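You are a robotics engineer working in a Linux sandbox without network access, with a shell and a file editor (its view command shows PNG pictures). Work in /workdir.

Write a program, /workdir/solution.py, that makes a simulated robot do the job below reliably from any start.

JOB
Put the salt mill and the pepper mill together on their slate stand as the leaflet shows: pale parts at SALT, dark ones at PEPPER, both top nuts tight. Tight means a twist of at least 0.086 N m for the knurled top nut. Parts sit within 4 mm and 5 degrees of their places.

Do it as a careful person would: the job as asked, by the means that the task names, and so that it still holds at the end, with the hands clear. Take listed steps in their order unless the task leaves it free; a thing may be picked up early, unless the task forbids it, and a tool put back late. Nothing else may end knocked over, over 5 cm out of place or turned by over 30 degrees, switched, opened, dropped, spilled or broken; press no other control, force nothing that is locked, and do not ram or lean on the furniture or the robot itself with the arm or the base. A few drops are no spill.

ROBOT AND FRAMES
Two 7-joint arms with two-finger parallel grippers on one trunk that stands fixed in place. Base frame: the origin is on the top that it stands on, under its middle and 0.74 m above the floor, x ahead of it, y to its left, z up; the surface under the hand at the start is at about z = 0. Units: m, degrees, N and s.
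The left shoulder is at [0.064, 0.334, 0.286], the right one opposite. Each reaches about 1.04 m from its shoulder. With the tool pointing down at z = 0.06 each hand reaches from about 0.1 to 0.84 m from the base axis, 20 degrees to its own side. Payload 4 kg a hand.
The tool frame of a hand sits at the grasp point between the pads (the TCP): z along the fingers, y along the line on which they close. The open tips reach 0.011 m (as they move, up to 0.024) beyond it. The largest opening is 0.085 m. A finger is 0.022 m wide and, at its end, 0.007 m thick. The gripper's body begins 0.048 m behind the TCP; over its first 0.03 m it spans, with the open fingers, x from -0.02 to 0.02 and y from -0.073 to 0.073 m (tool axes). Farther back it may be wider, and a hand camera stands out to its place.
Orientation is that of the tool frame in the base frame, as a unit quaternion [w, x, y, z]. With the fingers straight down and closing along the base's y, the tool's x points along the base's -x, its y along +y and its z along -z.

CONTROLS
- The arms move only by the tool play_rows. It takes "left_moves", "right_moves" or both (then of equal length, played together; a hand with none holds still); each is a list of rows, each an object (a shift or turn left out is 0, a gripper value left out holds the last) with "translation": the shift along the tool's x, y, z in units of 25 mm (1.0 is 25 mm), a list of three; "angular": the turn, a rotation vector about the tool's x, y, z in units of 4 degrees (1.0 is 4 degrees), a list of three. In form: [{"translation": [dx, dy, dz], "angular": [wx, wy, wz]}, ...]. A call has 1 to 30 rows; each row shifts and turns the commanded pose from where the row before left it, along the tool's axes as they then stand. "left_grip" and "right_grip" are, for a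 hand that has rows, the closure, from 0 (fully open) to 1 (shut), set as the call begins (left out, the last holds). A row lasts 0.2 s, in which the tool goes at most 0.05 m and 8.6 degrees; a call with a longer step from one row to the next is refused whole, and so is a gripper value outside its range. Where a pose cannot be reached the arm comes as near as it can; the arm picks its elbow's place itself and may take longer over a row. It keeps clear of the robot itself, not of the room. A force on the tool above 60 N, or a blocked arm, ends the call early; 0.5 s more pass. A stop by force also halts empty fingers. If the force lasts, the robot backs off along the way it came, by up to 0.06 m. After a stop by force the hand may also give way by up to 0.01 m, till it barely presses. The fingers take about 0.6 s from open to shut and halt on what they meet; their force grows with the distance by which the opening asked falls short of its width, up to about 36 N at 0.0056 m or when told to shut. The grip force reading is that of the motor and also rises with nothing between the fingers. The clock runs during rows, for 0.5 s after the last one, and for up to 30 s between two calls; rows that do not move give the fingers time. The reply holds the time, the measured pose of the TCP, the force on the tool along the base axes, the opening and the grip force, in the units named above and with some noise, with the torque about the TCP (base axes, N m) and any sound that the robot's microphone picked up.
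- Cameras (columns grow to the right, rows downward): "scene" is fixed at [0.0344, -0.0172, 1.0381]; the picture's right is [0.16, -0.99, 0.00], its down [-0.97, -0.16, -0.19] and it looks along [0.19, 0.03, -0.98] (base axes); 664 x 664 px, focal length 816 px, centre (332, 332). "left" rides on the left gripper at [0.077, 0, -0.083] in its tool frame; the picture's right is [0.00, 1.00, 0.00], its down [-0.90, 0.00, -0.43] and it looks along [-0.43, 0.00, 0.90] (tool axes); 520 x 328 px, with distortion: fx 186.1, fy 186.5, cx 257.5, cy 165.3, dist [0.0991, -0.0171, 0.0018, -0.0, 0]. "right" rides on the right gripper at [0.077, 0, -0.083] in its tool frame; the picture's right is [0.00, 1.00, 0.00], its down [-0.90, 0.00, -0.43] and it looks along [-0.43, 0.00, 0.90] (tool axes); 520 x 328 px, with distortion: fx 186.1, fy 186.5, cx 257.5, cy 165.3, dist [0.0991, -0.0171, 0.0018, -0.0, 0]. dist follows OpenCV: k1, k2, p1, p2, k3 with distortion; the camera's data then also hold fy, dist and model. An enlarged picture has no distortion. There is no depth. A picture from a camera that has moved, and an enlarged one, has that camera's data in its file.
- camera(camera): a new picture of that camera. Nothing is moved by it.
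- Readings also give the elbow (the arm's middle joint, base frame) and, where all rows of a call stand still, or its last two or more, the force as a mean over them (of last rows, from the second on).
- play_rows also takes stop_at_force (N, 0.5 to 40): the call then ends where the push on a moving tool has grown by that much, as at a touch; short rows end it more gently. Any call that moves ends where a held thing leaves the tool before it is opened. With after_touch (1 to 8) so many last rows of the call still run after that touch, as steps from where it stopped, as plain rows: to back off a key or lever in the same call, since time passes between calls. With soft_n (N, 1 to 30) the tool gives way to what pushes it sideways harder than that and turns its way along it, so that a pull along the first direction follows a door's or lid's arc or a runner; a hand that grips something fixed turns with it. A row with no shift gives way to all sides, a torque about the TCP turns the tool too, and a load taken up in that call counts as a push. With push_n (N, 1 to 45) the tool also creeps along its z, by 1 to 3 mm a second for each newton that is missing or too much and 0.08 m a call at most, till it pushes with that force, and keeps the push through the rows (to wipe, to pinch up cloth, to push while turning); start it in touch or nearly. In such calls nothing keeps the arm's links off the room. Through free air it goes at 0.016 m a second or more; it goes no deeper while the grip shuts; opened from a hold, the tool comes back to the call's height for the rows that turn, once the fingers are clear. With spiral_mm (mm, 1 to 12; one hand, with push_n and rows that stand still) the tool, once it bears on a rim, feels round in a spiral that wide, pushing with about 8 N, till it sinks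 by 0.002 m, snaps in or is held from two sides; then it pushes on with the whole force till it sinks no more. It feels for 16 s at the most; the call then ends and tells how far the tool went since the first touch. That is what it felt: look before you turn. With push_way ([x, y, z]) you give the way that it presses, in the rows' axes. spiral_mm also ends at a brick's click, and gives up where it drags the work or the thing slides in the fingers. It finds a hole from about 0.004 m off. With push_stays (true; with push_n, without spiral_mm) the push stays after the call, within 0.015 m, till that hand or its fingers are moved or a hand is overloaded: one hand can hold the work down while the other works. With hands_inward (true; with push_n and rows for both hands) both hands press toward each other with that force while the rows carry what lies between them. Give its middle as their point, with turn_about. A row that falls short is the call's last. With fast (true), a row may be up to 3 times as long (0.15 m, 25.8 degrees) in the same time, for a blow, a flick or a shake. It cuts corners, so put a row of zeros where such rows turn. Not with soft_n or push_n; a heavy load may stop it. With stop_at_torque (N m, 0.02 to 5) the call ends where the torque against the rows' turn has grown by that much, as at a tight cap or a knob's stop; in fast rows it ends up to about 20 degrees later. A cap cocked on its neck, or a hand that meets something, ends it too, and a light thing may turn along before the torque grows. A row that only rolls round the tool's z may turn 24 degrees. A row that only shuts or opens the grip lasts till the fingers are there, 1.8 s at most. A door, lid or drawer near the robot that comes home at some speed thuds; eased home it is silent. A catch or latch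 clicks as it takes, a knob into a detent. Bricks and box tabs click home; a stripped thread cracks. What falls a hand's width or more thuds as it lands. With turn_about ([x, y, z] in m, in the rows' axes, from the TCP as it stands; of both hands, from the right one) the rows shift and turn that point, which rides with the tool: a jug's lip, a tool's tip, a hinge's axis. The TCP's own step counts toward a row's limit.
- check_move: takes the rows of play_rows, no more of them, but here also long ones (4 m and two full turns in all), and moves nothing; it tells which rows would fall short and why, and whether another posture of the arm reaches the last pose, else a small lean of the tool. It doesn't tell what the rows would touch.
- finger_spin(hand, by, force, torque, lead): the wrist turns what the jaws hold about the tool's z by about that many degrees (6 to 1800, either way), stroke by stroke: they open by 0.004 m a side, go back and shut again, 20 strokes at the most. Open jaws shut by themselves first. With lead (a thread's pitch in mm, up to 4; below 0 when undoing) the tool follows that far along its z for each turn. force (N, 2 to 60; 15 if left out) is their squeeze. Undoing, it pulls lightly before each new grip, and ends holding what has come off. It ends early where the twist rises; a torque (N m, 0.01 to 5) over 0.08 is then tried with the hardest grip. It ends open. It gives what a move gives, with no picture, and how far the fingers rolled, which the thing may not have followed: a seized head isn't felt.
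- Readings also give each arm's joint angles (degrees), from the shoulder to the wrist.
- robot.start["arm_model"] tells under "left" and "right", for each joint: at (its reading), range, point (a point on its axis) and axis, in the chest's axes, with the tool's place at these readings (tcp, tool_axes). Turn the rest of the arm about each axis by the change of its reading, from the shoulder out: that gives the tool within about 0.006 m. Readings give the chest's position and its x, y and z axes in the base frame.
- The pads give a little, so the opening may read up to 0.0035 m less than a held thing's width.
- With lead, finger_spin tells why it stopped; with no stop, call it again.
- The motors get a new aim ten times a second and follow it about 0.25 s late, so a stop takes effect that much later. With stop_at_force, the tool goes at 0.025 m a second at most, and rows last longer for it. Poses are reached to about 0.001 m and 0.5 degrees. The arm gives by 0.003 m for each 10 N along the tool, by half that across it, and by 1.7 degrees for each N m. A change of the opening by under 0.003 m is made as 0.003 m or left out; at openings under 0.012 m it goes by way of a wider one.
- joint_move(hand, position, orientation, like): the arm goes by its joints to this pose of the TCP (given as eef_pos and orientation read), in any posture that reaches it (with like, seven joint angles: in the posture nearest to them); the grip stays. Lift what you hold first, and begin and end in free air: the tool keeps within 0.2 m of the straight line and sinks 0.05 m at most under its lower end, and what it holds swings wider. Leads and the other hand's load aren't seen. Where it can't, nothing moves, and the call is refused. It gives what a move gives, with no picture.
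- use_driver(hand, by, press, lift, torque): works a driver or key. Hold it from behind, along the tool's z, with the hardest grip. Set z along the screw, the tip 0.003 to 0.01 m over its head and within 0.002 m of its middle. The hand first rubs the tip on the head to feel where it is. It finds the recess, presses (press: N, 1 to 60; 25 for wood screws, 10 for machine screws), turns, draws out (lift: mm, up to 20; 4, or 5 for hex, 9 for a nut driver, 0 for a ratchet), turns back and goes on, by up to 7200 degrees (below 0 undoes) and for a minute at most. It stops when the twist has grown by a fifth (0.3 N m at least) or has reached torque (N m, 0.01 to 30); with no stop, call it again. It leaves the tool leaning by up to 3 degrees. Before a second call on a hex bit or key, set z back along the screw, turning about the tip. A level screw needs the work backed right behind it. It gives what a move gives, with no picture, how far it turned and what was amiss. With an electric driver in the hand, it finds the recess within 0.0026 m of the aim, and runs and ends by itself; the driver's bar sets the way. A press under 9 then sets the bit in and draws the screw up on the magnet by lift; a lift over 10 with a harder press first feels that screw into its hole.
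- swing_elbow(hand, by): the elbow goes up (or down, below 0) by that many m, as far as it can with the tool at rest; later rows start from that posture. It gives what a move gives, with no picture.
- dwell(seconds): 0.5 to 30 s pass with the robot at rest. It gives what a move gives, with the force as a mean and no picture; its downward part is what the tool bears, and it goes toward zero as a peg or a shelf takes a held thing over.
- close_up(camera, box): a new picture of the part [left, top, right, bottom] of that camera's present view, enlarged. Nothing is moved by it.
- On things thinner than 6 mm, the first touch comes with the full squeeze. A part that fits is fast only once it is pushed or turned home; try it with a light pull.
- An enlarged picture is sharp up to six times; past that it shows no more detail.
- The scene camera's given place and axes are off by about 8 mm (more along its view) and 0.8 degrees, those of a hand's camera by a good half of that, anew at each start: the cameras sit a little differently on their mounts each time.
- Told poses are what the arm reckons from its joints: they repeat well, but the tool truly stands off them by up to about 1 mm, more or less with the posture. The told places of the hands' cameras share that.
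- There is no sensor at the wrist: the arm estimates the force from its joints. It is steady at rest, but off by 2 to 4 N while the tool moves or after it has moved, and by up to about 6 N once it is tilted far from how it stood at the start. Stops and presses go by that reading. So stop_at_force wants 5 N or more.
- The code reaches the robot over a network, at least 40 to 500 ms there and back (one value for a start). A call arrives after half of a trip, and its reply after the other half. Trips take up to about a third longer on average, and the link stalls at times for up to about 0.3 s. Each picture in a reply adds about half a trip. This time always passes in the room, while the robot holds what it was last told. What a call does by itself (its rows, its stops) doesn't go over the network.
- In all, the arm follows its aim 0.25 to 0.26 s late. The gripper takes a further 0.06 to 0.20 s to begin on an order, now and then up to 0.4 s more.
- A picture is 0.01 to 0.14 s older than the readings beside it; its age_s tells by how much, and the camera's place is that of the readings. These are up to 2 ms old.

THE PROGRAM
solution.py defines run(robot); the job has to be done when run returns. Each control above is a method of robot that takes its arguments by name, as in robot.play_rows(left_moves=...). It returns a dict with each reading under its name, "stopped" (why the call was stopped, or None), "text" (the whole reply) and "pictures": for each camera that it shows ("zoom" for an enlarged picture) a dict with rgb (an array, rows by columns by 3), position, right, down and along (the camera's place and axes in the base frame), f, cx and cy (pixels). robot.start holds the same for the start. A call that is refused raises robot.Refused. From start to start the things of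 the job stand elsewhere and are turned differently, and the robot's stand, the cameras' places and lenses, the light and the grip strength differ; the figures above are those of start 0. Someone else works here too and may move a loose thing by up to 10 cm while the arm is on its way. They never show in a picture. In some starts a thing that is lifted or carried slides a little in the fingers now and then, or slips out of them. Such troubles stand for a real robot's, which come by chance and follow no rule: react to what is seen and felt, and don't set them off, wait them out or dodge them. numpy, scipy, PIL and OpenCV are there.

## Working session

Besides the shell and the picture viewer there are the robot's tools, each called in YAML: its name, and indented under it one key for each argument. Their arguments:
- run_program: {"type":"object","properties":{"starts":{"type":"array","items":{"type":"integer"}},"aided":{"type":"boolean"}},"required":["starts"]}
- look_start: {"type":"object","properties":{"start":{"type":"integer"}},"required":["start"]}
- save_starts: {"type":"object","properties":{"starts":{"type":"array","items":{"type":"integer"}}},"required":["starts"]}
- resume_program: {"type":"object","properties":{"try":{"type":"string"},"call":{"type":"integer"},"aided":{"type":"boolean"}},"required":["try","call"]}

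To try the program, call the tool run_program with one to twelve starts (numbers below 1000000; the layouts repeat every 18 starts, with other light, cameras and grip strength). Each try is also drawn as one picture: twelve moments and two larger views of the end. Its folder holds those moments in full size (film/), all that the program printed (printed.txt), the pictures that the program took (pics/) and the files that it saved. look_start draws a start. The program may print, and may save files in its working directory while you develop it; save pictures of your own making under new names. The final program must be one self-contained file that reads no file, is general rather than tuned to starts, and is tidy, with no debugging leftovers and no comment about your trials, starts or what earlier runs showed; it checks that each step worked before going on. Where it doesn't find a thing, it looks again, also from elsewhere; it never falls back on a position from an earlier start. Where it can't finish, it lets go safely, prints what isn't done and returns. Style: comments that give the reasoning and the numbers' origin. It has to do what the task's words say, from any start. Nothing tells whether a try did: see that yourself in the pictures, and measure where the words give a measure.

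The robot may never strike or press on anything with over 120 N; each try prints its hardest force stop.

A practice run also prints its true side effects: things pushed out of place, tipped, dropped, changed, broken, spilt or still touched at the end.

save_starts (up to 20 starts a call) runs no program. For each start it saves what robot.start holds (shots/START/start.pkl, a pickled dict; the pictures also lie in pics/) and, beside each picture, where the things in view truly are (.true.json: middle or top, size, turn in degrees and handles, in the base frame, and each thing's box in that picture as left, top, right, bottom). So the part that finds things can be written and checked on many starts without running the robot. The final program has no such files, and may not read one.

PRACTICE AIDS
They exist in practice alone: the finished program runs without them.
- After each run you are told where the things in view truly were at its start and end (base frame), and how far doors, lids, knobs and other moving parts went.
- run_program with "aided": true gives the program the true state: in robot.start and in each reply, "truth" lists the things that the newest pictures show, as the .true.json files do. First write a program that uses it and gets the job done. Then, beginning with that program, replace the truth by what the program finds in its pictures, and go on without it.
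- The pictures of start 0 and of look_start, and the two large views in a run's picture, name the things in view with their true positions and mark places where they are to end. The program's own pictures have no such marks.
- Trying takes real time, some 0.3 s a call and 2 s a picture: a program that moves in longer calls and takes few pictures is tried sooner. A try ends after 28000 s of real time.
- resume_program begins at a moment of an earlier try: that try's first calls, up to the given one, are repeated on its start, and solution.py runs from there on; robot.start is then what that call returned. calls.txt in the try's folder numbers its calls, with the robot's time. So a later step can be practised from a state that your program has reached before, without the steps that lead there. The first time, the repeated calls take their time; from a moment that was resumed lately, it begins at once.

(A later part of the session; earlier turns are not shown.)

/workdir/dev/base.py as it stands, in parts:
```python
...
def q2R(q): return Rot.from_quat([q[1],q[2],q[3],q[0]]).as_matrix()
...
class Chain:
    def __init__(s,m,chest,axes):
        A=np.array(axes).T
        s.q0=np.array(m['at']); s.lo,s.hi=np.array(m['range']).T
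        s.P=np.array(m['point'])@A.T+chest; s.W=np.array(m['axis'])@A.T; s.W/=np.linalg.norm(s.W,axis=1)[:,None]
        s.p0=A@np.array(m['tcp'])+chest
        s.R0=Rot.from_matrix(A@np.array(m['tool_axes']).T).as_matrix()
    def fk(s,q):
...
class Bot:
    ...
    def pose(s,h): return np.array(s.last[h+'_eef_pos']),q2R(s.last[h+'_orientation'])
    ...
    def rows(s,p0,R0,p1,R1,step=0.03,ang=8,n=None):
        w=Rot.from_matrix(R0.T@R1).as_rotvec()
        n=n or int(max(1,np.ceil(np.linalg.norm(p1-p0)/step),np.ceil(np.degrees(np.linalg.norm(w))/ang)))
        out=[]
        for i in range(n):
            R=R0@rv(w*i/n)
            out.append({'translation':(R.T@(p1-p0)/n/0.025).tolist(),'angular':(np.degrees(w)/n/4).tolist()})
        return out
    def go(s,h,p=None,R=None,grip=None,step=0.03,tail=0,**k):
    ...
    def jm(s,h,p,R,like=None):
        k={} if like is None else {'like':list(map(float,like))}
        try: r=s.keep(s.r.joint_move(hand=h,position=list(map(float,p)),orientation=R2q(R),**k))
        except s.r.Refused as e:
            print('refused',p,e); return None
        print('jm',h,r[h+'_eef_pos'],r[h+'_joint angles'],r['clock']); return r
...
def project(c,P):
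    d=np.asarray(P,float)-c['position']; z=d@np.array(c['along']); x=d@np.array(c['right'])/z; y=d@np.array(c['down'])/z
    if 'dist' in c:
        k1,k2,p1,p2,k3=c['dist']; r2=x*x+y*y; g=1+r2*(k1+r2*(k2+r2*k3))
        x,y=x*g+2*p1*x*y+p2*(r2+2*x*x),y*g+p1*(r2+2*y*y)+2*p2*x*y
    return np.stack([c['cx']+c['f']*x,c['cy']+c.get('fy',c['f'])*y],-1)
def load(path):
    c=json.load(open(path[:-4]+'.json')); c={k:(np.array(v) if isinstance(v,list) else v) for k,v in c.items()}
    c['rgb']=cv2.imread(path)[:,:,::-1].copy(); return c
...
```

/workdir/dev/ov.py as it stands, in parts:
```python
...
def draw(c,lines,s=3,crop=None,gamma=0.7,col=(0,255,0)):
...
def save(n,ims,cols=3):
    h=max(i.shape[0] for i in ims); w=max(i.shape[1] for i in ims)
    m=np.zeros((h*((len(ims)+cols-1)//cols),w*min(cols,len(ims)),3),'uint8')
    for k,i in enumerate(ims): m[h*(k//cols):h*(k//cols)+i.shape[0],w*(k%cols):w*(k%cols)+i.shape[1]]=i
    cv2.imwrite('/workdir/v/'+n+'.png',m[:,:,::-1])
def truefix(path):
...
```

View /workdir/v/a.png

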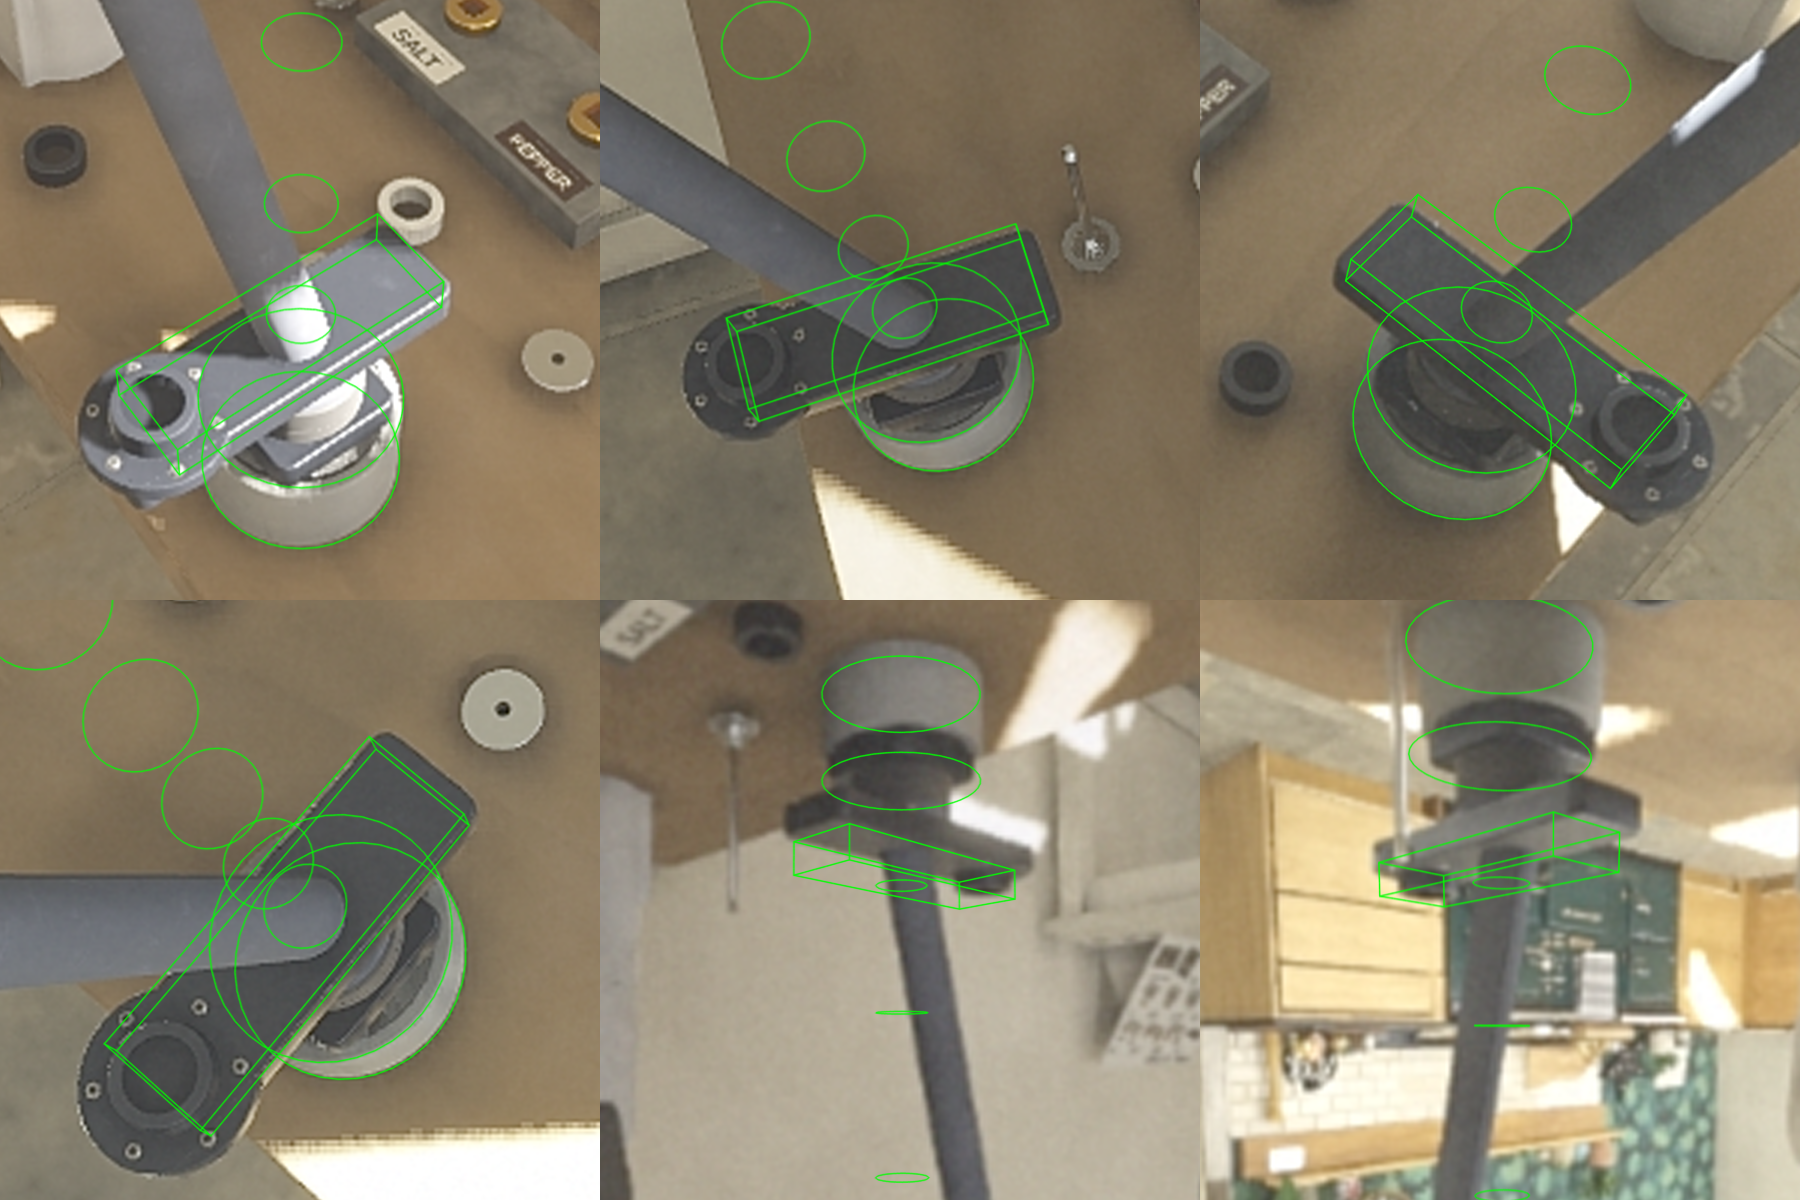

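```bash
mkdir -p /workdir/dev/src; cd /workdir/dev; cat > src/10_geom.py <<'E'
import itertools
import re

import cv2
import numpy as np
from scipy.optimize import least_squares
from scipy.spatial.transform import Rotation

# Lengths are in metres. Angles are in degrees, except inside rotation vectors.
UP = np.array([0.0, 0.0, 1.0])
HANDS = ("left", "right")
OTHER = {"left": "right", "right": "left"}


class Trouble(Exception):
    """A step did not work; the caller looks again and retries, or gives up."""


def unit(v):
    v = np.asarray(v, float)
    return v / np.maximum(np.linalg.norm(v, axis=-1, keepdims=True), 1e-12)


def length(v):
    return np.linalg.norm(v, axis=-1)


def turn(vector):
    return Rotation.from_rotvec(vector).as_matrix()


def turn_between(start, end):
    """Rotation vector, in the base frame, that takes one frame to the other."""
    return Rotation.from_matrix(end @ np.swapaxes(start, -1, -2)).as_rotvec()


def angle_between(a, b):
    return np.degrees(np.arccos(np.clip(np.sum(unit(a) * unit(b), -1), -1, 1)))


def wrap(angle, period=360.0):
    return (angle + period / 2) % period - period / 2


def heading(yaw):
    yaw = np.radians(yaw)
    return np.stack([np.cos(yaw), np.sin(yaw), np.zeros_like(yaw)], -1)


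def azimuth(v):
    return np.degrees(np.arctan2(v[..., 1], v[..., 0]))


def frame_about(axis):
    """Some frame whose z is the given axis."""
    axis = unit(axis)
    x = unit(np.cross([0.0, 1.0, 0.0] if abs(axis[1]) < 0.9 else [1.0, 0.0, 0.0], axis))
    return np.column_stack([x, np.cross(axis, x), axis])


def tool_frame(yaw, lean=0.0):
    """Fingers down and closing level; the camera's side faces `yaw` and the wrist leans that way by `lean`."""
    yaw, lean = np.broadcast_arrays(np.asarray(yaw, float), np.radians(lean))
    side, cos, sin = heading(yaw), np.cos(lean)[..., None], np.sin(lean)[..., None]
    x, z = cos * side - sin * UP, -cos * UP - sin * side
    return np.stack([x, np.cross(z, x), z], -1)


def about_axis(axis, angle):
    """Rotation matrices about one unit axis for an array of angles in radians."""
    k = np.cross(np.eye(3), axis)
    angle = np.asarray(angle)[..., None, None]
    return np.eye(3) + np.sin(angle) * k + (1 - np.cos(angle)) * (k @ k)


E
cat > src/20_arm.py <<'E'
# ---------------------------------------------------------------- the arms

class Arm:
    """Kinematics of one arm, from the model that the robot gives at the start. Works on batches."""

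    def __init__(self, start, hand):
        model, chest = start["arm_model"][hand], np.array(start["chest axes"]).T
        self.low, self.high = np.array(model["range"]).T
        self.zero = np.array(model["at"])
        self.points = np.array(model["point"]) @ chest.T + start["chest position"]
        self.axes = unit(np.array(model["axis"]) @ chest.T)
        self.tcp = chest @ model["tcp"] + start["chest position"]
        self.frame = Rotation.from_matrix(chest @ np.array(model["tool_axes"]).T).as_matrix()
        # At zero readings the arm stands straight up, with its axes along z and y by turns.
        self.tcp, self.frame, self.points, self.axes = (a[0] for a in self.forward(np.zeros(7)))
        self.zero = np.zeros(7)
        self.signs = np.sign(self.axes[np.arange(7), [2, 1, 2, 1, 2, 1, 2]])
        self.shoulder = np.append(self.points[0, :2], self.points[1, 2])
        self.upper, self.fore, self.last = np.diff(np.append(self.points[1::2, 2], self.tcp[2]))

    def forward(self, q):
        """TCP, tool frame, and a point and the direction of each joint's axis."""
        q = np.radians(np.atleast_2d(q) - self.zero)
        frame, shift = np.tile(np.eye(3), (len(q), 1, 1)), np.zeros((len(q), 3))
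        points, axes = [], []
        for i in range(7):
            points.append(frame @ self.points[i] + shift)
            axes.append(frame @ self.axes[i])
            frame = frame @ about_axis(self.axes[i], q[:, i])
            shift = points[-1] - frame @ self.points[i]
        return frame @ self.tcp + shift, frame @ self.frame, np.stack(points, 1), np.stack(axes, 1)

    def track(self, q, tcp, frame, steps=3):
        """The nearest joint angles that bring the tool to the pose, and by how much they miss it."""
        q = np.array(np.atleast_2d(q), float)
        for step in range(steps + 1):
            at, held, points, axes = self.forward(q)
            error = np.concatenate([tcp - at, 0.3 * turn_between(held, frame)], 1)
            if step == steps:
                return q, length(error)
            jacobian = np.concatenate([np.cross(axes, at[:, None] - points), 0.3 * axes], 2)
            normal = np.swapaxes(jacobian, 1, 2) @ jacobian + 1e-5 * np.eye(6)
            change = np.degrees(jacobian @ np.linalg.solve(normal, error[..., None]))[..., 0]
            q += change / np.maximum(1, np.abs(change).max(1, keepdims=True) / 20)

    def inverse(self, tcp, frame, swivels):
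        """All postures for each pose and elbow swivel (0: elbow up), with the index of their pose."""
        index, swivel, flip_shoulder, flip_wrist = (
            a.ravel() for a in np.meshgrid(np.arange(len(tcp)), np.radians(swivels), [1, -1], [1, -1], indexing="ij"))
        tcp, frame = tcp[index], frame[index]
        reach = tcp - self.last * frame[:, :, 2] - self.shoulder
        span, along = length(reach), unit(reach)
        cos = np.clip((self.upper ** 2 + span ** 2 - self.fore ** 2) / (2 * self.upper * span), -1, 1)[:, None]
        top = unit(UP - along * along[:, 2:])
        out = top * np.cos(swivel)[:, None] + np.cross(along, top) * np.sin(swivel)[:, None]
        upper = cos * along + np.sqrt(1 - cos ** 2) * out
        fore = unit(reach - self.upper * upper)
        hinge = np.cross(out, along)
        shoulder, elbow = (np.stack([np.cross(hinge, z), hinge, z], -1) for z in (upper, fore))
        wrist = np.swapaxes(elbow, 1, 2) @ frame @ self.frame.T

        def zyz(m, flip):
            return [np.arctan2(flip * m[:, 1, 2], flip * m[:, 0, 2]), flip * np.arccos(np.clip(m[:, 2, 2], -1, 1)),
                    np.arctan2(flip * m[:, 2, 1], -flip * m[:, 2, 0])]

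        bend = np.radians(angle_between(upper, fore))
        q = np.degrees(np.stack(zyz(shoulder, flip_shoulder) + [bend] + zyz(wrist, flip_wrist), 1)) * self.signs
        keep = self.slack(q) > 0
        if not keep.any():
            return q[keep], index[keep]
        q, miss = self.track(q[keep], tcp[keep], frame[keep])
        good = (miss < 0.001) & (self.slack(q) > 0)
        return q[good], index[keep][good]

    def slack(self, q):
        """Degrees left to the nearest joint limit; the elbow's count fourfold, as it has few to spare."""
        return (np.minimum(q - self.low, self.high - q) * [1, 1, 1, 4, 1, 1, 1]).min(-1)


E
cat > build.py <<'E'
import sys,glob
src=''.join(open(f).read() for f in sorted(glob.glob('/workdir/dev/src/*.py')))
open('/workdir/dev/sol.py','w').write(src)
if len(sys.argv)>1 and sys.argv[1]!='-':
    src+='\n'+''.join(open('/workdir/dev/'+f).read()+'\n' for f in sys.argv[1:])
if len(sys.argv)<2 or sys.argv[1]!='-': open('/workdir/solution.py','w').write(src.rstrip()+'\n')
E
cat > t1.py <<'E'
import sys; sys.path.insert(0,'/workdir/dev')
from base import Bot,R2q
def run(robot):
    b=Bot(robot); np.set_printoptions(precision=1,suppress=True,linewidth=200)
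    h='right'; A=Arm(robot.start,h)
    b.jm('left',[0.45,0.33,0.35],tool_frame(180))
    def Q(): return np.array(b.last[h+'_joint angles'])
    def hop(q):
        p,R,_,_=A.forward(q); t=b.last['clock']; q0=Q()
        r=b.jm(h,p[0],R[0],q)
        if r: print('   hop',np.abs(q-q0).max().round(1),'dt',round(r['clock']-t,1),'dq',Q()-q,'dp',(np.array(r[h+'_eef_pos'])-p[0])*1e3)
    def line(d):
        p,R=b.pose(h); q=Q()[None]; p0=A.forward(q)[0]; 
        for s in np.linspace(0,1,21)[1:]: q,_=A.track(q,p0+s*np.array(d),A.forward(q)[1])
        b.go(h,p+d); print('   pinv',q[0],'real-pinv',Q()-q[0])
    for p,yaw,lean,sw in [([0.3,-0.2,0.33],180,0,0),([0.3,-0.2,0.33],180,0,20),([0.32,-0.18,0.33],170,0,25),([0.3,-0.2,0.33],-90,0,-30),([0.26,-0.04,0.33],0,-40,0),([0.26,0.06,0.33],-60,0,30),([0.2,-0.2,0.33],-120,0,40)]:
        q,_=A.inverse(np.array([p]),tool_frame([yaw],lean),[sw]); print('sols',len(q))
        q=q[np.argmin(np.abs(q-Q()).max(1))]
        hop(q); line([0,0,-0.15]); line([0,0,0.15])
    print(b.last['text'])
    b.jm(h,[0.2,-0.1,0.25],tool_frame(-45))
    for tgt in ([0.2,-0.1,0.03],[0.1,-0.03,0.03],[0.07,-0.04,0.03],[0.1,0,0.25],[0.05,0,0.25],[0.1,-0.25,0.1]):
        p,R=b.pose(h)
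        r=robot.check_move(right_moves=b.rows(p,R,np.array(tgt),R,n=10)); print(tgt,r)
E
python3 build.py t1.py
```

```text
(no output)
```

run_program:
  starts: [9]
  aided: true

```text
start 9: the program ran to its end; ended at 85 s after 29 calls; force stops 0; side effects: none; picture: runs/006_start9/film.png
truly, at the start (base frame, m): mill spindle middle [0.467, -0.094, 0.069], turned 99.0 degrees; salt grinding ring middle [0.111, -0.098, 0.007], turned -134.0 degrees; salt mill barrel middle [0.351, 0.075, 0.046], turned 176.0 degrees; drive plate middle [0.157, 0.09, 0.006], turned 129.0 degrees; salt mill head middle [0.275, -0.246, 0.02], turned -37.0 degrees; mill spindle middle [0.363, -0.152, 0.069], turned 95.0 degrees; pepper grinding ring middle [0.275, 0.222, 0.007], turned 178.0 degrees; pepper mill barrel middle [0.422, -0.262, 0.046], turned -172.0 degrees; drive plate middle [0.084, -0.186, 0.006], turned 170.0 degrees; pepper mill head middle [0.354, 0.283, 0.02], turned 155.0 degrees; knurled top nut middle [0.392, 0.154, 0.009], turned -179.0 degrees; knurled top nut middle [0.421, -0.152, 0.009], turned 115.0 degrees; spindle block middle [0.373, -0.04, 0.009], turned -90.0 degrees; leaflet middle [0.603, -0.018, 0.133], turned -89.0 degrees; slate mill stand middle [0.248, -0.04, 0.018], turned -90.0 degrees
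truly, at the end (base frame, m): mill spindle middle [0.467, -0.094, 0.069], turned 99.0 degrees; salt grinding ring middle [0.111, -0.098, 0.007], turned -134.0 degrees; salt mill barrel middle [0.351, 0.075, 0.046], turned 176.0 degrees; drive plate middle [0.157, 0.09, 0.006], turned 129.0 degrees; salt mill head middle [0.275, -0.246, 0.02], turned -37.0 degrees; mill spindle middle [0.363, -0.152, 0.069], turned 95.0 degrees; pepper grinding ring middle [0.275, 0.222, 0.007], turned 178.0 degrees; pepper mill barrel middle [0.422, -0.262, 0.046], turned -172.0 degrees; drive plate middle [0.084, -0.186, 0.006], turned 170.0 degrees; pepper mill head middle [0.354, 0.283, 0.02], turned 155.0 degrees; knurled top nut middle [0.392, 0.154, 0.009], turned -179.0 degrees; slate mill stand middle [0.248, -0.04, 0.018], turned -90.0 degrees; spindle block middle [0.373, -0.04, 0.009], turned -90.0 degrees; leaflet middle [0.603, -0.018, 0.133], turned -89.0 degrees
d (1 is at the shoulder); short by 0.015 m and 0.0 degrees; no clear posture reaches the last pose from here)', 'right hand would fall short': 'row 7, 8, 9, 10 (row 7: joint 4 at its end (1 is at the shoulder); short by 0.015 m and 0.0 degrees; no clear posture reaches the last pose from here)', 'truth': [{'name': 'mill spindle', 'centre': [0.467, -0.094, 0.069], 'size': [0.033, 0.033, 0.138], 'yaw': 99.0, 'tilt': 0, 'foot_top_z': [0.0, 0.138]}, {'name': 'salt grinding ring', 'centre': [0.111, -0.098, 0.007], 'size': [0.037, 0.035, 0.014], 'yaw': -134.0, 'tilt': 0, 'foot_top_z': [0.0, 0.014]}, {'name': 'salt mill barrel', 'centre': [0.351, 0.075, 0.046], 'size': [0.056, 0.056, 0.091], 'yaw': 176.0, 'tilt': 0, 'foot_top_z': [0.0, 0.091]}, {'name': 'drive plate', 'centre': [0.157, 0.09, 0.006], 'size': [0.037, 0.035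, 0.012], 'yaw': 129.0, 'tilt': 0, 'foot_top_z': [0.0, 0.012]}, {'name': 'salt mill head', 'centre': [0.275, -0.246, 0.02], 'size': [0.056, 0.056, 0.039], 'yaw': -37.0, 'tilt': 0, 'foot_top_z': [0.0, 0.039]}, {'name': 'mill spindle', 'centre': [0.363, -0.152, 0.069], 'size': [0.033, 0.033, 0.138], 'yaw': 95.0, 'tilt': 0, 'foot_top_z': [0.0, 0.138]}, {'name': 'pepper grinding ring', 'centre': [0.275, 0.222, 0.007], 'size': [0.037, 0.035, 0.014], 'yaw': 178.0, 'tilt': 0, 'foot_top_z': [0.0, 0.014]}, {'name': 'pepper mill barrel', 'centre': [0.422, -0.262, 0.046], 'size': [0.056, 0.056, 0.091], 'yaw': -172.0, 'tilt': 0, 'foot_top_z': [0.0, 0.091]}, {'name': 'drive plate', 'centre': [0.084, -0.186, 0.006], 'size': [0.037, 0.035, 0.012], 'yaw': 170.0, 'tilt': 0, 'foot_top_z': [0.0, 0.012]}, {'name': 'pepper mill head', 'centre': [0.354, 0.283, 0.02], 'size': [0.056, 0.056, 0.039], 'yaw': 155.0, 'tilt': 0, 'foot_top_z': [0.0, 0.039]}, {'name': 'knurled top nut', 'centre': [0.392, 0.154, 0.009], 'size': [0.02, 0.019, 0.017], 'yaw': -179.0, 'tilt': 0, 'foot_top_z': [0.0, 0.017]}, {'name': 'knurled top nut', 'centre': [0.421, -0.152, 0.009], 'size': [0.02, 0.019, 0.017], 'yaw': 115.0, 'tilt': 0, 'foot_top_z': [0.0, 0.017]}, {'name': 'slate mill stand', 'centre': [0.248, -0.04, 0.018], 'size': [0.2, 0.1, 0.036], 'yaw': -90.0, 'tilt': 0, 'foot_top_z': [0.0, 0.036]}, {'name': 'spindle block', 'centre': [0.373, -0.04, 0.009], 'size': [0.13, 0.06, 0.017], 'yaw': -90.0, 'tilt': 0, 'foot_top_z': [0.0, 0.017]}, {'name': 'leaflet', 'centre': [0.603, -0.018, 0.133], 'size': [0.42, 0.193, 0.265], 'yaw': -89.0, 'tilt': 0, 'foot_top_z': [0.0, 0.265]}], 'pictures': {}}
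```

```bash
cd /workdir; sed "s/'right hand would.*//; s/, 'truth.*//; s/ F \[.* q \[/ q [/" runs/006_start9/printed.txt | grep -v "^left\|^chest\|^sols" | cut -c1-330
```

```text
jm left [0.4498, 0.33, 0.35] [56.4, 34.6, 98.7, 88.3, -34.4, 96.3, -140.4] 4.2
jm right [0.2993, -0.2004, 0.3297] [23.8, -4.8, -4.0, 106.9, -0.3, 77.8, 152.4] 6.4
   hop 21.3 dt 2.2 dq [-4.5 -0.1 -4.1  0.1 -0.3 -0.1  0.6] dp [-0.7 -0.4 -0.3]
go right [ 0.3 -0.2  0.2] err [ 0.  -0.1 -0.3] 0.2 q [23.7, 6.0, -4.9, 127.3, 0.8, 46.7, 151.1] t 8.3
   pinv [ 24.1   5.9  -4.5 127.3   0.7  46.7 151.1] real-pinv [-0.4  0.1 -0.4 -0.   0.1  0.   0. ]
go right [ 0.3 -0.2  0.3] err [-0.7 -0.1  1.3] 0.2 q [22.9, -5.0, -4.8, 106.8, -0.4, 77.9, 152.5] t 10.5
   pinv [ 23.3  -4.8  -4.4 106.9  -0.3  77.8 152.6] real-pinv [-0.4 -0.2 -0.4 -0.1 -0.1  0.1 -0.1]
jm right [0.3002, -0.2, 0.3305] [102.5, -15.0, 59.2, 108.1, 13.1, 79.8, 133.6] 14.9
   hop 82.0 dt 4.4 dq [-2.4  0.8 -1.4 -0.1 -0.9 -0.2  1.3] dp [0.2 0.  0.5]
go right [ 0.3 -0.2  0.2] err [-0.6 -0.3 -0.2] 0.43 q [147.0, -10.4, 115.0, 128.7, 12.8, 47.7, 139.6] t 17.8
   pinv [ 94.4  12.5  77.9 128.8 -16.2  49.5 173.9] real-pinv [ 52.6 -22.9  37.1  -0.1  29.   -1.8 -34.3]
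go right [ 0.3 -0.2  0.3] err [-1.  -0.5 -0.3] 0.38 q [138.4, 13.9, 128.2, 108.5, -11.0, 80.2, 172.5] t 19.8
   pinv [137.7  13.5 127.2 108.1 -10.8  80.4 172.1] real-pinv [ 0.7  0.4  1.   0.4 -0.2 -0.2  0.4]
jm right [0.3196, -0.1804, 0.3298] [121.7, -17.7, 73.7, 104.8, 17.0, 80.6, 118.3] 23.6
   hop 54.6 dt 3.8 dq [-0.7  0.2 -0.2 -0.  -0.4 -0.1  0.4] dp [-0.4 -0.4 -0.2]
go right [ 0.3 -0.2  0.2] err [0.6 0.3 0.2] 0.28 q [147.9, -22.7, 104.6, 124.5, 27.5, 53.1, 110.3] t 25.6
   pinv [147.3 -22.7 103.9 124.7  27.7  52.9 110. ] real-pinv [ 0.6 -0.   0.7 -0.2 -0.2  0.2  0.3]
go right [ 0.3 -0.2  0.3] err [-0.8 -0.5 -0.3] 0.32 q [120.4, -16.8, 73.5, 105.0, 16.1, 80.2, 119.5] t 27.5
   pinv [121.  -16.5  74.5 104.7  15.8  80.4 120. ] real-pinv [-0.6 -0.3 -1.   0.3  0.3 -0.2 -0.5]
jm right [0.3005, -0.1996, 0.3302] [121.4, 22.0, 121.5, 108.1, 161.2, -84.1, 94.1] 38.1
   hop 163.4 dt 10.6 dq [-2.7  1.7 -0.5 -0.1 -1.6 -0.9  2.5] dp [0.5 0.4 0.2]
go right [ 0.3 -0.2  0.2] err [-0.6 -1.6  0.4] 0.23 q [98.3, 20.8, 89.6, 128.8, 153.9, -54.2, 97.3] t 40.1
   pinv [ 98.5  21.7  90.3 128.7 152.9 -54.5  98.4] real-pinv [-0.2 -0.9 -0.7  0.1  1.   0.3 -1.1]
go right [ 0.3 -0.2  0.3] err [-0.5  1.  -1.1] 0.26 q [122.8, 21.4, 122.2, 108.4, 161.8, -83.6, 93.2] t 42.2
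   pinv [123.   20.8 121.9 108.2 162.3 -83.7  92.7] real-pinv [-0.2  0.6  0.3  0.2 -0.5  0.1  0.5]
jm right [0.2598, -0.0401, 0.33] [105.3, 0.4, 16.0, 115.8, 43.2, 69.4, -107.0] 53.3
   hop 200.5 dt 11.1 dq [15.7 -0.7 15.9  0.6 -0.  -0.5  0.3] dp [-0.2 -0.1  0. ]
go right [ 0.3 -0.   0.2] err [ 0.2 -1.  -0.1] 0.34 q [104.4, 17.8, 18.2, 132.0, 55.2, 43.7, -132.4] t 55.2
   pinv [ 104.3   17.6   18.3  132.    55.3   43.4 -132.3] real-pinv [ 0.1  0.2 -0.1 -0.  -0.1  0.3 -0.1]
go right [ 0.3 -0.   0.3] err [0.7 0.4 0.6] 0.4 q [103.0, 0.4, 14.0, 115.7, 43.0, 69.4, -106.6] t 57.2
   pinv [ 105.3    0.5   15.9  115.8   43.2   69.7 -107.2] real-pinv [-2.3 -0.1 -1.9 -0.1 -0.2 -0.3  0.6]
refused [0.3 0.1 0.3] it found no way there; nothing moved
go right [ 0.3 -0.   0.2] err [ 0.5 -1.3 -1.2] 0.4 q [103.9, 17.8, 17.9, 132.2, 55.6, 43.5, -132.6] t 59.8
   pinv [ 102.3   17.5   16.2  131.9   55.6   43.9 -132.4] real-pinv [ 1.6  0.3  1.7  0.3  0.  -0.4 -0.2]
go right [ 0.3 -0.   0.3] err [0.  0.3 0.1] 0.28 q [102.6, 0.3, 13.6, 116.0, 43.1, 69.2, -106.7] t 61.8
   pinv [ 104.8    0.4   15.6  116.1   43.3   69.4 -107. ] real-pinv [-2.2 -0.1 -2.  -0.1 -0.2 -0.2  0.3]
jm right [0.1994, -0.1999, 0.3299] [-59.7, 28.9, -134.0, 114.7, -159.5, -86.3, -19.6] 74.9
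   hop 203.8 dt 13.1 dq [ 3.   1.4  0.3  0.1  1.2 -0.7 -3. ] dp [-0.6  0.1 -0.1]
go right [ 0.2 -0.2  0.2] err [ 0.1 -1.   0.4] 0.27 q [-47.6, 20.6, -106.6, 137.1, -154.6, -51.8, -16.6] t 77.0
   pinv [ -47.1   20.8 -106.5  137.2 -154.2  -51.7  -17.2] real-pinv [-0.5 -0.2 -0.1 -0.1 -0.4 -0.1  0.6]
go right [ 0.2 -0.2  0.3] err [ 0.1  0.4 -0.1] 0.26 q [-60.5, 28.9, -134.4, 114.8, -159.6, -86.3, -19.1] t 78.9
   pinv [ -60.4   28.6 -134.1  114.6 -159.8  -86.4  -18.9] real-pinv [-0.1  0.3 -0.3  0.2  0.2  0.1 -0.2]
clock: 78.9
right_eef_pos: [0.1996, -0.2005, 0.3302]
right_orientation: [0.002, -0.498, 0.867, 0.001]
right_contact_force: [1.9, 1.1, -2.8]
right_ft_torque: [-0.21, 0.3, -0.11]
right_opening: 0.0851
right_grip_force: 0.1
right_joint angles: [-60.5, 28.9, -134.4, 114.8, -159.6, -86.3, -19.1]
right_elbow: [0.144, -0.5112, 0.656]
right joints allow a turn about the tool's z of: [190.0, -250.0]
jm right [0.2003, -0.0997, 0.2496] [-1.7, 51.3, -115.1, 117.6, -135.2, -90.3, 10.2] 82.6
[0.2, -0.1, 0.03] {'stopped': None, 'text': 'every row is in reach', 'every row is in reach': ''
[0.1, -0.03, 0.03] {'stopped': None, 'text': 'every row is in reach', 'every row is in reach': ''
[0.07, -0.04, 0.03] {'stopped': None, 'text': 'every row is in reach', 'every row is in reach': ''
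[0.1, 0, 0.25] {'stopped': None, 'text': 'every row is in reach', 'every row is in reach': ''
[0.05, 0, 0.25] {'stopped': None, 'text': 'every row is in reach', 'every row is in reach': ''
[0.1, -0.25, 0.1] {'stopped': None, 'text': 
```

```bash
cd /workdir/dev; python3 - <<'E'
from base import *
import pickle
for s in (0,1,5,9,13):
    d=pickle.load(open(f'../shots/{s}/start.pkl','rb'))
    for h in('left','right'):
        c=d['pictures'][h]; R=q2R(d[h+'_orientation']); print(s,h,(R.T@(c['position']-d[h+'_eef_pos'])).round(4),(R.T@c['along']).round(4),c['f'],c['cx'],c['cy'],c['dist'])
E
cat > src/30_space.py <<'E'
# ---------------------------------------------------------------- free space

FULL_OPENING = 0.085


def fingertip(opening):
    """How far the tips reach past the TCP: they swing on 57 mm links, from 11 mm open to 24 mm shut."""
    return np.sqrt(0.0572 ** 2 - (opening / 2 - 0.0055) ** 2) - 0.033


def hand_balls(opening):
    """The hand as rows of (x, y, z, radius) in the tool frame, as the other hand's camera measures it."""
    tip, pad = fingertip(opening), opening / 2
    share = opening / FULL_OPENING
    knuckle, crank = np.array([pad + 0.021, tip - 0.053]), np.array([0.052 + 0.008 * share, -0.067 - 0.024 * share])
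    half = [(x, pad + y, tip - z, 0) for x in (-0.011, 0, 0.011) for y in (0, 0.007) for z in (0, 0.012, 0.025)]
    half += [(x, pad + 0.007, tip - z, 0.007) for x in (-0.004, 0.004) for z in (0.013, 0.024, 0.035)]
    half += [(x, *(knuckle + s * (crank - knuckle)), 0.011) for x in (-0.009, 0.009) for s in (0, 0.33, 0.67, 1)]
    half += [(0, 0.011, -0.068, 0.021), (0, 0.026, -0.085, 0.022)]                  # palm
    half += [(-0.044, 0.009, z, 0.016) for z in (-0.099, -0.117)]                   # block opposite the camera
    half += [(0.082, 0.005, -0.103, 0.021), (0.062, 0.024, -0.158, 0.029)]          # camera, wrist module
    middle = [(0, 0, z, 0.04) for z in (-0.125, -0.16, -0.195, -0.23, -0.265)]      # body and wrist
    middle += [(0.05, 0, -0.12, 0.012), (0.062, 0, -0.158, 0.029)]
    return np.array(half + [(x, -y, z, r) for x, y, z, r in half] + middle, float)


def link_balls(points):
    """Centres and radii of balls that cover upper arm and forearm, with 8 mm for the arm model's error."""
    shoulder, elbow, wrist = points[:, 1:2], points[:, 3:4], points[:, 5:6]
    share = np.linspace(0, 1, 7)[1:, None]
    centres = np.concatenate([shoulder + share * (elbow - shoulder), elbow + share * (wrist - elbow)], 1)
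    return centres, np.array([62, 56, 56, 56, 62, 72, 62, 54, 50, 50, 54, 62]) / 1000


class Solid:
    """An obstacle: a box (three half sizes) or a cylinder (radius, half height), grown by `skin`."""

    def __init__(self, centre, half, frame=np.eye(3), skin=0.0):
        self.centre, self.half, self.frame, self.skin = np.array(centre, float), np.array(half), frame, skin

    @classmethod
    def rod(cls, start, end, radius):
        start, end = np.asarray(start, float), np.asarray(end, float)
        return cls((start + end) / 2, (0, length(end - start) / 2), frame_about(end - start), radius)

    def distance(self, points):
        x, y, z = np.abs(self.frame.T @ (points - self.centre).reshape(-1, 3).T)
        over = np.array([x, y, z] if len(self.half) == 3 else [np.sqrt(x * x + y * y), z]) - self.half[:, None]
        outside = np.sqrt(np.square(np.maximum(over, 0)).sum(0))
        return (outside + np.minimum(over.max(0), 0) - self.skin).reshape(points.shape[:-1])


# The trunk as the cameras show it: a drum, a bracket across it, and a mast that leans back.
TRUNK = [Solid((0, 0, 0.028), (0.05, 0.028)), Solid((0, 0, 0.07), (0.036, 0.03)),
         Solid((-0.018, 0, 0.1), (0.091, 0.027, 0.012)), Solid.rod((0, 0, 0.11), (-0.23, 0, 1.1), 0.025)]


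def gap(solids, centres, radii):
    """For each set of balls, the smallest distance to any of the solids."""
    smallest = np.full(len(centres), np.inf)
    low, high = centres.min((0, 1)), centres.max((0, 1))
    for solid in solids:
        apart = length(np.clip(solid.centre, low, high) - solid.centre) - length(solid.half) - solid.skin
        if apart < 0.12:
            smallest = np.minimum(smallest, (solid.distance(centres) - radii).min(1))
    return smallest


class Space:
    """Tells how much room one arm has among the solids, with its fingers at one opening and a load in them."""

    def __init__(self, arm, solids, opening, load=()):
        self.arm, self.solids = arm, solids
        self.balls = np.vstack([hand_balls(opening), np.reshape(load, (-1, 4))])
        self.column = [Solid.rod(arm.shoulder * [1, 1, 0], arm.shoulder, 0.05), Solid(arm.shoulder, (0, 0), skin=0.065)]

    def placed(self, tcp, frame):
        return tcp[:, None] + self.balls[:, :3] @ np.swapaxes(frame, 1, 2)

    def hand_room(self, tcp, frame, floor=0.0):
        """Room round the hand alone. The table counts as lying at `floor`, so that a grasp may come close."""
        centres, radii = self.placed(tcp, frame), self.balls[:, 3]
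        return np.minimum(gap(self.solids + self.column, centres, radii), (centres[..., 2] - radii).min(1) - floor)

    def link_room(self, q):
        """Room round the links, and between the hand and its own upper arm."""
        tcp, frame, points, _ = self.arm.forward(q)
        centres, radii = link_balls(points)
        room = np.minimum(gap(self.solids, centres, radii), (centres[..., 2] - radii).min(1))
        big = self.balls[:, 3] > 0.015
        hand = self.placed(tcp, frame)[:, big, None]
        own = (length(hand - centres[:, None, :4]) - radii[:4] - self.balls[big, 3, None]).min((1, 2))
        return np.minimum(np.minimum(room, own), gap(self.column, centres[:, -2:], radii[-2:]))

    def room(self, q):
        tcp, frame, _, _ = self.arm.forward(q)
        return np.minimum(self.hand_room(tcp, frame), self.link_room(q))

    def follow(self, q, tcps, frames):
        """Postures along a straight move. The robot's rows take the least joint motion, as `track` does."""
        postures, fine = [], np.ones(len(q), bool)
        for tcp, frame in zip(tcps, frames):
            before = q
            q, miss = self.arm.track(q, tcp, frame, 2)
            fine &= (miss < 0.001) & (self.arm.slack(q) > 6) & (np.abs(q - before).max(1) < 25)
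            fine &= self.link_room(q) > 0.004
            postures.append(q)
        return np.array(postures), fine

    def route(self, start, goal, ceiling=np.inf):
        """Joint waypoints from start to goal (two random trees, then shortcuts), or None."""
        ends = self.room(np.array([start, goal]))

        def free(a, b):
            q = a + np.linspace(0, 1, int(np.abs(b - a).max() / 1.5) + 2)[:, None] * (b - a)
            # 2 cm of room on the way, tapering to what the two ends have.
            away = np.abs(q[:, None] - [start, goal]).max(2)
            needed = np.minimum(0.02, (ends - 0.002 + 0.0006 * away).min(1))
            return self.arm.forward(q)[0][:, 2].max() <= ceiling and (self.room(q) >= needed).all()

        if free(start, goal):
            return [goal]
        random = np.random.default_rng(0)
        trees = [([start], [None]), ([goal], [None])]
        for attempt in range(700):
            aim = start + random.random() * (goal - start) + random.normal(0, 8 + attempt / 8, 7)
            aim = np.clip(aim, self.arm.low + 3, self.arm.high - 3)
            joined = 0
            for nodes, parents in trees[::1 if attempt % 2 else -1]:
                near = int(np.argmin(length(np.array(nodes) - aim)))
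                if not joined:
                    aim = nodes[near] + (aim - nodes[near]) * min(1, 45 / length(aim - nodes[near]))
                if not free(nodes[near], aim):
                    break
                nodes.append(aim)
                parents.append(near)
                joined += 1
            if joined == 2:
                halves = []
                for nodes, parents in trees:
                    chain, at = [], len(nodes) - 1
                    while at is not None:
                        chain.append(nodes[at])
                        at = parents[at]
                    halves.append(chain)
                path, short = halves[0][::-1] + halves[1][1:], []
                while len(path) > 1:
                    path = path[next(i for i in range(len(path) - 1, 0, -1) if i == 1 or free(path[0], path[i])):]
                    short.append(path[0])
                return short
        return None


E
cat > src/40_body.py <<'E'
# ---------------------------------------------------------------- the robot's controls

class Body:
    """The robot's calls in terms of poses in the base frame."""

    def __init__(self, robot):
        self.robot, self.now = robot, robot.start
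        self.arms = {hand: Arm(robot.start, hand) for hand in HANDS}
        # Rows go on from the commanded pose, which the robot does not tell, so it is kept here.
        self.aim = {hand: self.pose(hand) for hand in HANDS}

    def pose(self, hand):
        w, x, y, z = self.now[hand + "_orientation"]
        return np.array(self.now[hand + "_eef_pos"]), Rotation.from_quat([x, y, z, w]).as_matrix()

    def joints(self, hand):
        return np.array(self.now[hand + "_joint angles"])

    def opening(self, hand):
        return self.now[hand + "_opening"]

    def force(self, hand):
        return np.array(self.now[hand + "_contact_force"])

    def call(self, hand, control, aim=None, **arguments):
        """One moving call; returns why it stopped early, or None."""
        try:
            self.now = getattr(self.robot, control)(**arguments)
        except self.robot.Refused as why:
            raise Trouble(f"{control} was refused: {why}")
        self.aim[hand] = self.pose(hand) if aim is None or self.now["stopped"] else aim
        return self.now["stopped"]

    def play(self, hand, rows, aim=None, closure=None, **options):
        if closure is not None:
            options[hand + "_grip"] = float(np.clip(closure, 0, 1))
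        return self.call(hand, "play_rows", aim, **{hand + "_moves": rows}, **options)

    def line(self, hand, tcp, frame=None, step=0.02, rest=0, **options):
        """A straight move in rows of at most `step` and 6 degrees, then `rest` rows that stand still."""
        start, held = self.aim[hand]
        frame = held if frame is None else frame
        twist = held.T @ turn_between(held, frame)
        count = int(max(1, np.ceil(length(tcp - start) / step), np.ceil(np.degrees(length(twist)) / 6)))
        poses = [(start + (tcp - start) * i / count, held @ turn(twist * i / count)) for i in range(count + 1)]
        rows = [{"translation": (axes.T @ (tcp - start) / count / 0.025).tolist(),
                 "angular": (np.degrees(twist) / count / 4).tolist()} for _, axes in poses[:-1]] + [{}] * rest
        for first in range(0, len(rows), 30):
            stop = self.play(hand, rows[first:first + 30], poses[min(first + 30, count)], **options)
            if stop:
                return stop
        return None

    def hop(self, hand, q, tcp, frame):
        x, y, z, w = Rotation.from_matrix(frame).as_quat().tolist()
        return self.call(hand, "joint_move", (tcp, frame), hand=hand, position=tcp.tolist(), orientation=[w, x, y, z],
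                         like=q.tolist())

    def grip(self, hand, opening):
        return self.play(hand, [{}], self.aim[hand], closure=1 - opening / FULL_OPENING)


E
sed -i 's/def call(self, hand, control, aim=None, \*\*arguments)/def call(self, hand, control, aim=None, \/, **arguments)/' src/40_body.py
python3 build.py -; python3 - <<'E'
import sys; sys.path.insert(0,'/workdir/dev')
import sol, pickle, time, numpy as np
from ov import *
d=pickle.load(open('../shots/0/start.pkl','rb'))
A=sol.Arm(d,'right')
S=sol.Space(A,sol.TRUNK*6,0.085)
q=np.tile(d['right_joint angles'],(100,1))
t=time.time(); print(S.room(q)[0],time.time()-t,len(S.balls))
# hand balls over the side pictures
ims=[]
for n,yaw,op in (('006',90,.085),('008',90,0),('012',180,0)):
    c=load(f'../runs/005_start4/pics/{n}_zoom.png'); im=draw(c,[],4)
    B=sol.hand_balls(op); P=np.array([0.28,0.12,0.26-0.009])+B[:,:3]@sol.tool_frame(yaw).T
    for p,r in zip(P,B[:,3]):
        u=(project(c,[p])[0]+.5)*4; cv2.circle(im,(int(u[0]),int(u[1])),int(1+4*c['f']*r/((p-c['position'])@c['along'])),(0,255,0),1)
    ims.append(im[300:1300,700:1450])
for s in (16,12,14):
    ims.append(draw(truefix(f'../shots/{s}/pics/000_scene.png'),[[(0,0,0.11),(-0.23*.6,0,0.11+.99*.6)]],1))
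save('a',[cv2.resize(i,None,fx=.7,fy=.7) for i in ims])
E
```

```text
0 left [ 0.0771 -0.0008 -0.0835] [-4.297e-01  9.000e-04  9.031e-01] 186.1 257.5 165.3 [ 0.0991 -0.0171  0.0018 -0.      0.    ]
0 right [ 0.0772  0.0003 -0.0822] [-4.301e-01  2.000e-04  9.028e-01] 186.1 257.5 165.3 [ 0.0991 -0.0171  0.0018 -0.      0.    ]
1 left [ 0.0768 -0.0007 -0.0835] [-0.4306  0.0013  0.9025] 186.1 257.5 165.3 [ 0.0991 -0.0171  0.0018 -0.      0.    ]
1 right [ 0.0775  0.0003 -0.0827] [-4.309e-01  2.000e-04  9.023e-01] 186.1 257.5 165.3 [ 0.0991 -0.0171  0.0018 -0.      0.    ]
5 left [ 0.0761  0.0008 -0.0836] [-4.310e-01 -1.000e-04  9.024e-01] 186.1 257.5 165.3 [ 0.0991 -0.0171  0.0018 -0.      0.    ]
5 right [ 0.0768 -0.0004 -0.0822] [-4.316e-01 -7.000e-04  9.021e-01] 186.1 257.5 165.3 [ 0.0991 -0.0171  0.0018 -0.      0.    ]
9 left [ 0.0768 -0.0007 -0.0836] [-0.4309 -0.002   0.9023] 186.1 257.5 165.3 [ 0.0991 -0.0171  0.0018 -0.      0.    ]
9 right [ 0.0775  0.     -0.0824] [-0.4306 -0.0019  0.9026] 186.1 257.5 165.3 [ 0.0991 -0.0171  0.0018 -0.      0.    ]
13 left [ 0.0764  0.0003 -0.0834] [-4.309e-01 -2.000e-04  9.024e-01] 186.1 257.5 165.3 [ 0.0991 -0.0171  0.0018 -0.      0.    ]
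13 right [ 0.0769 -0.0004 -0.0824] [-4.310e-01 -9.000e-04  9.024e-01] 186.1 257.5 165.3 [ 0.0991 -0.0171  0.0018 -0.      0.    ]
0.22240750278146268 0.005962371826171875 83
```

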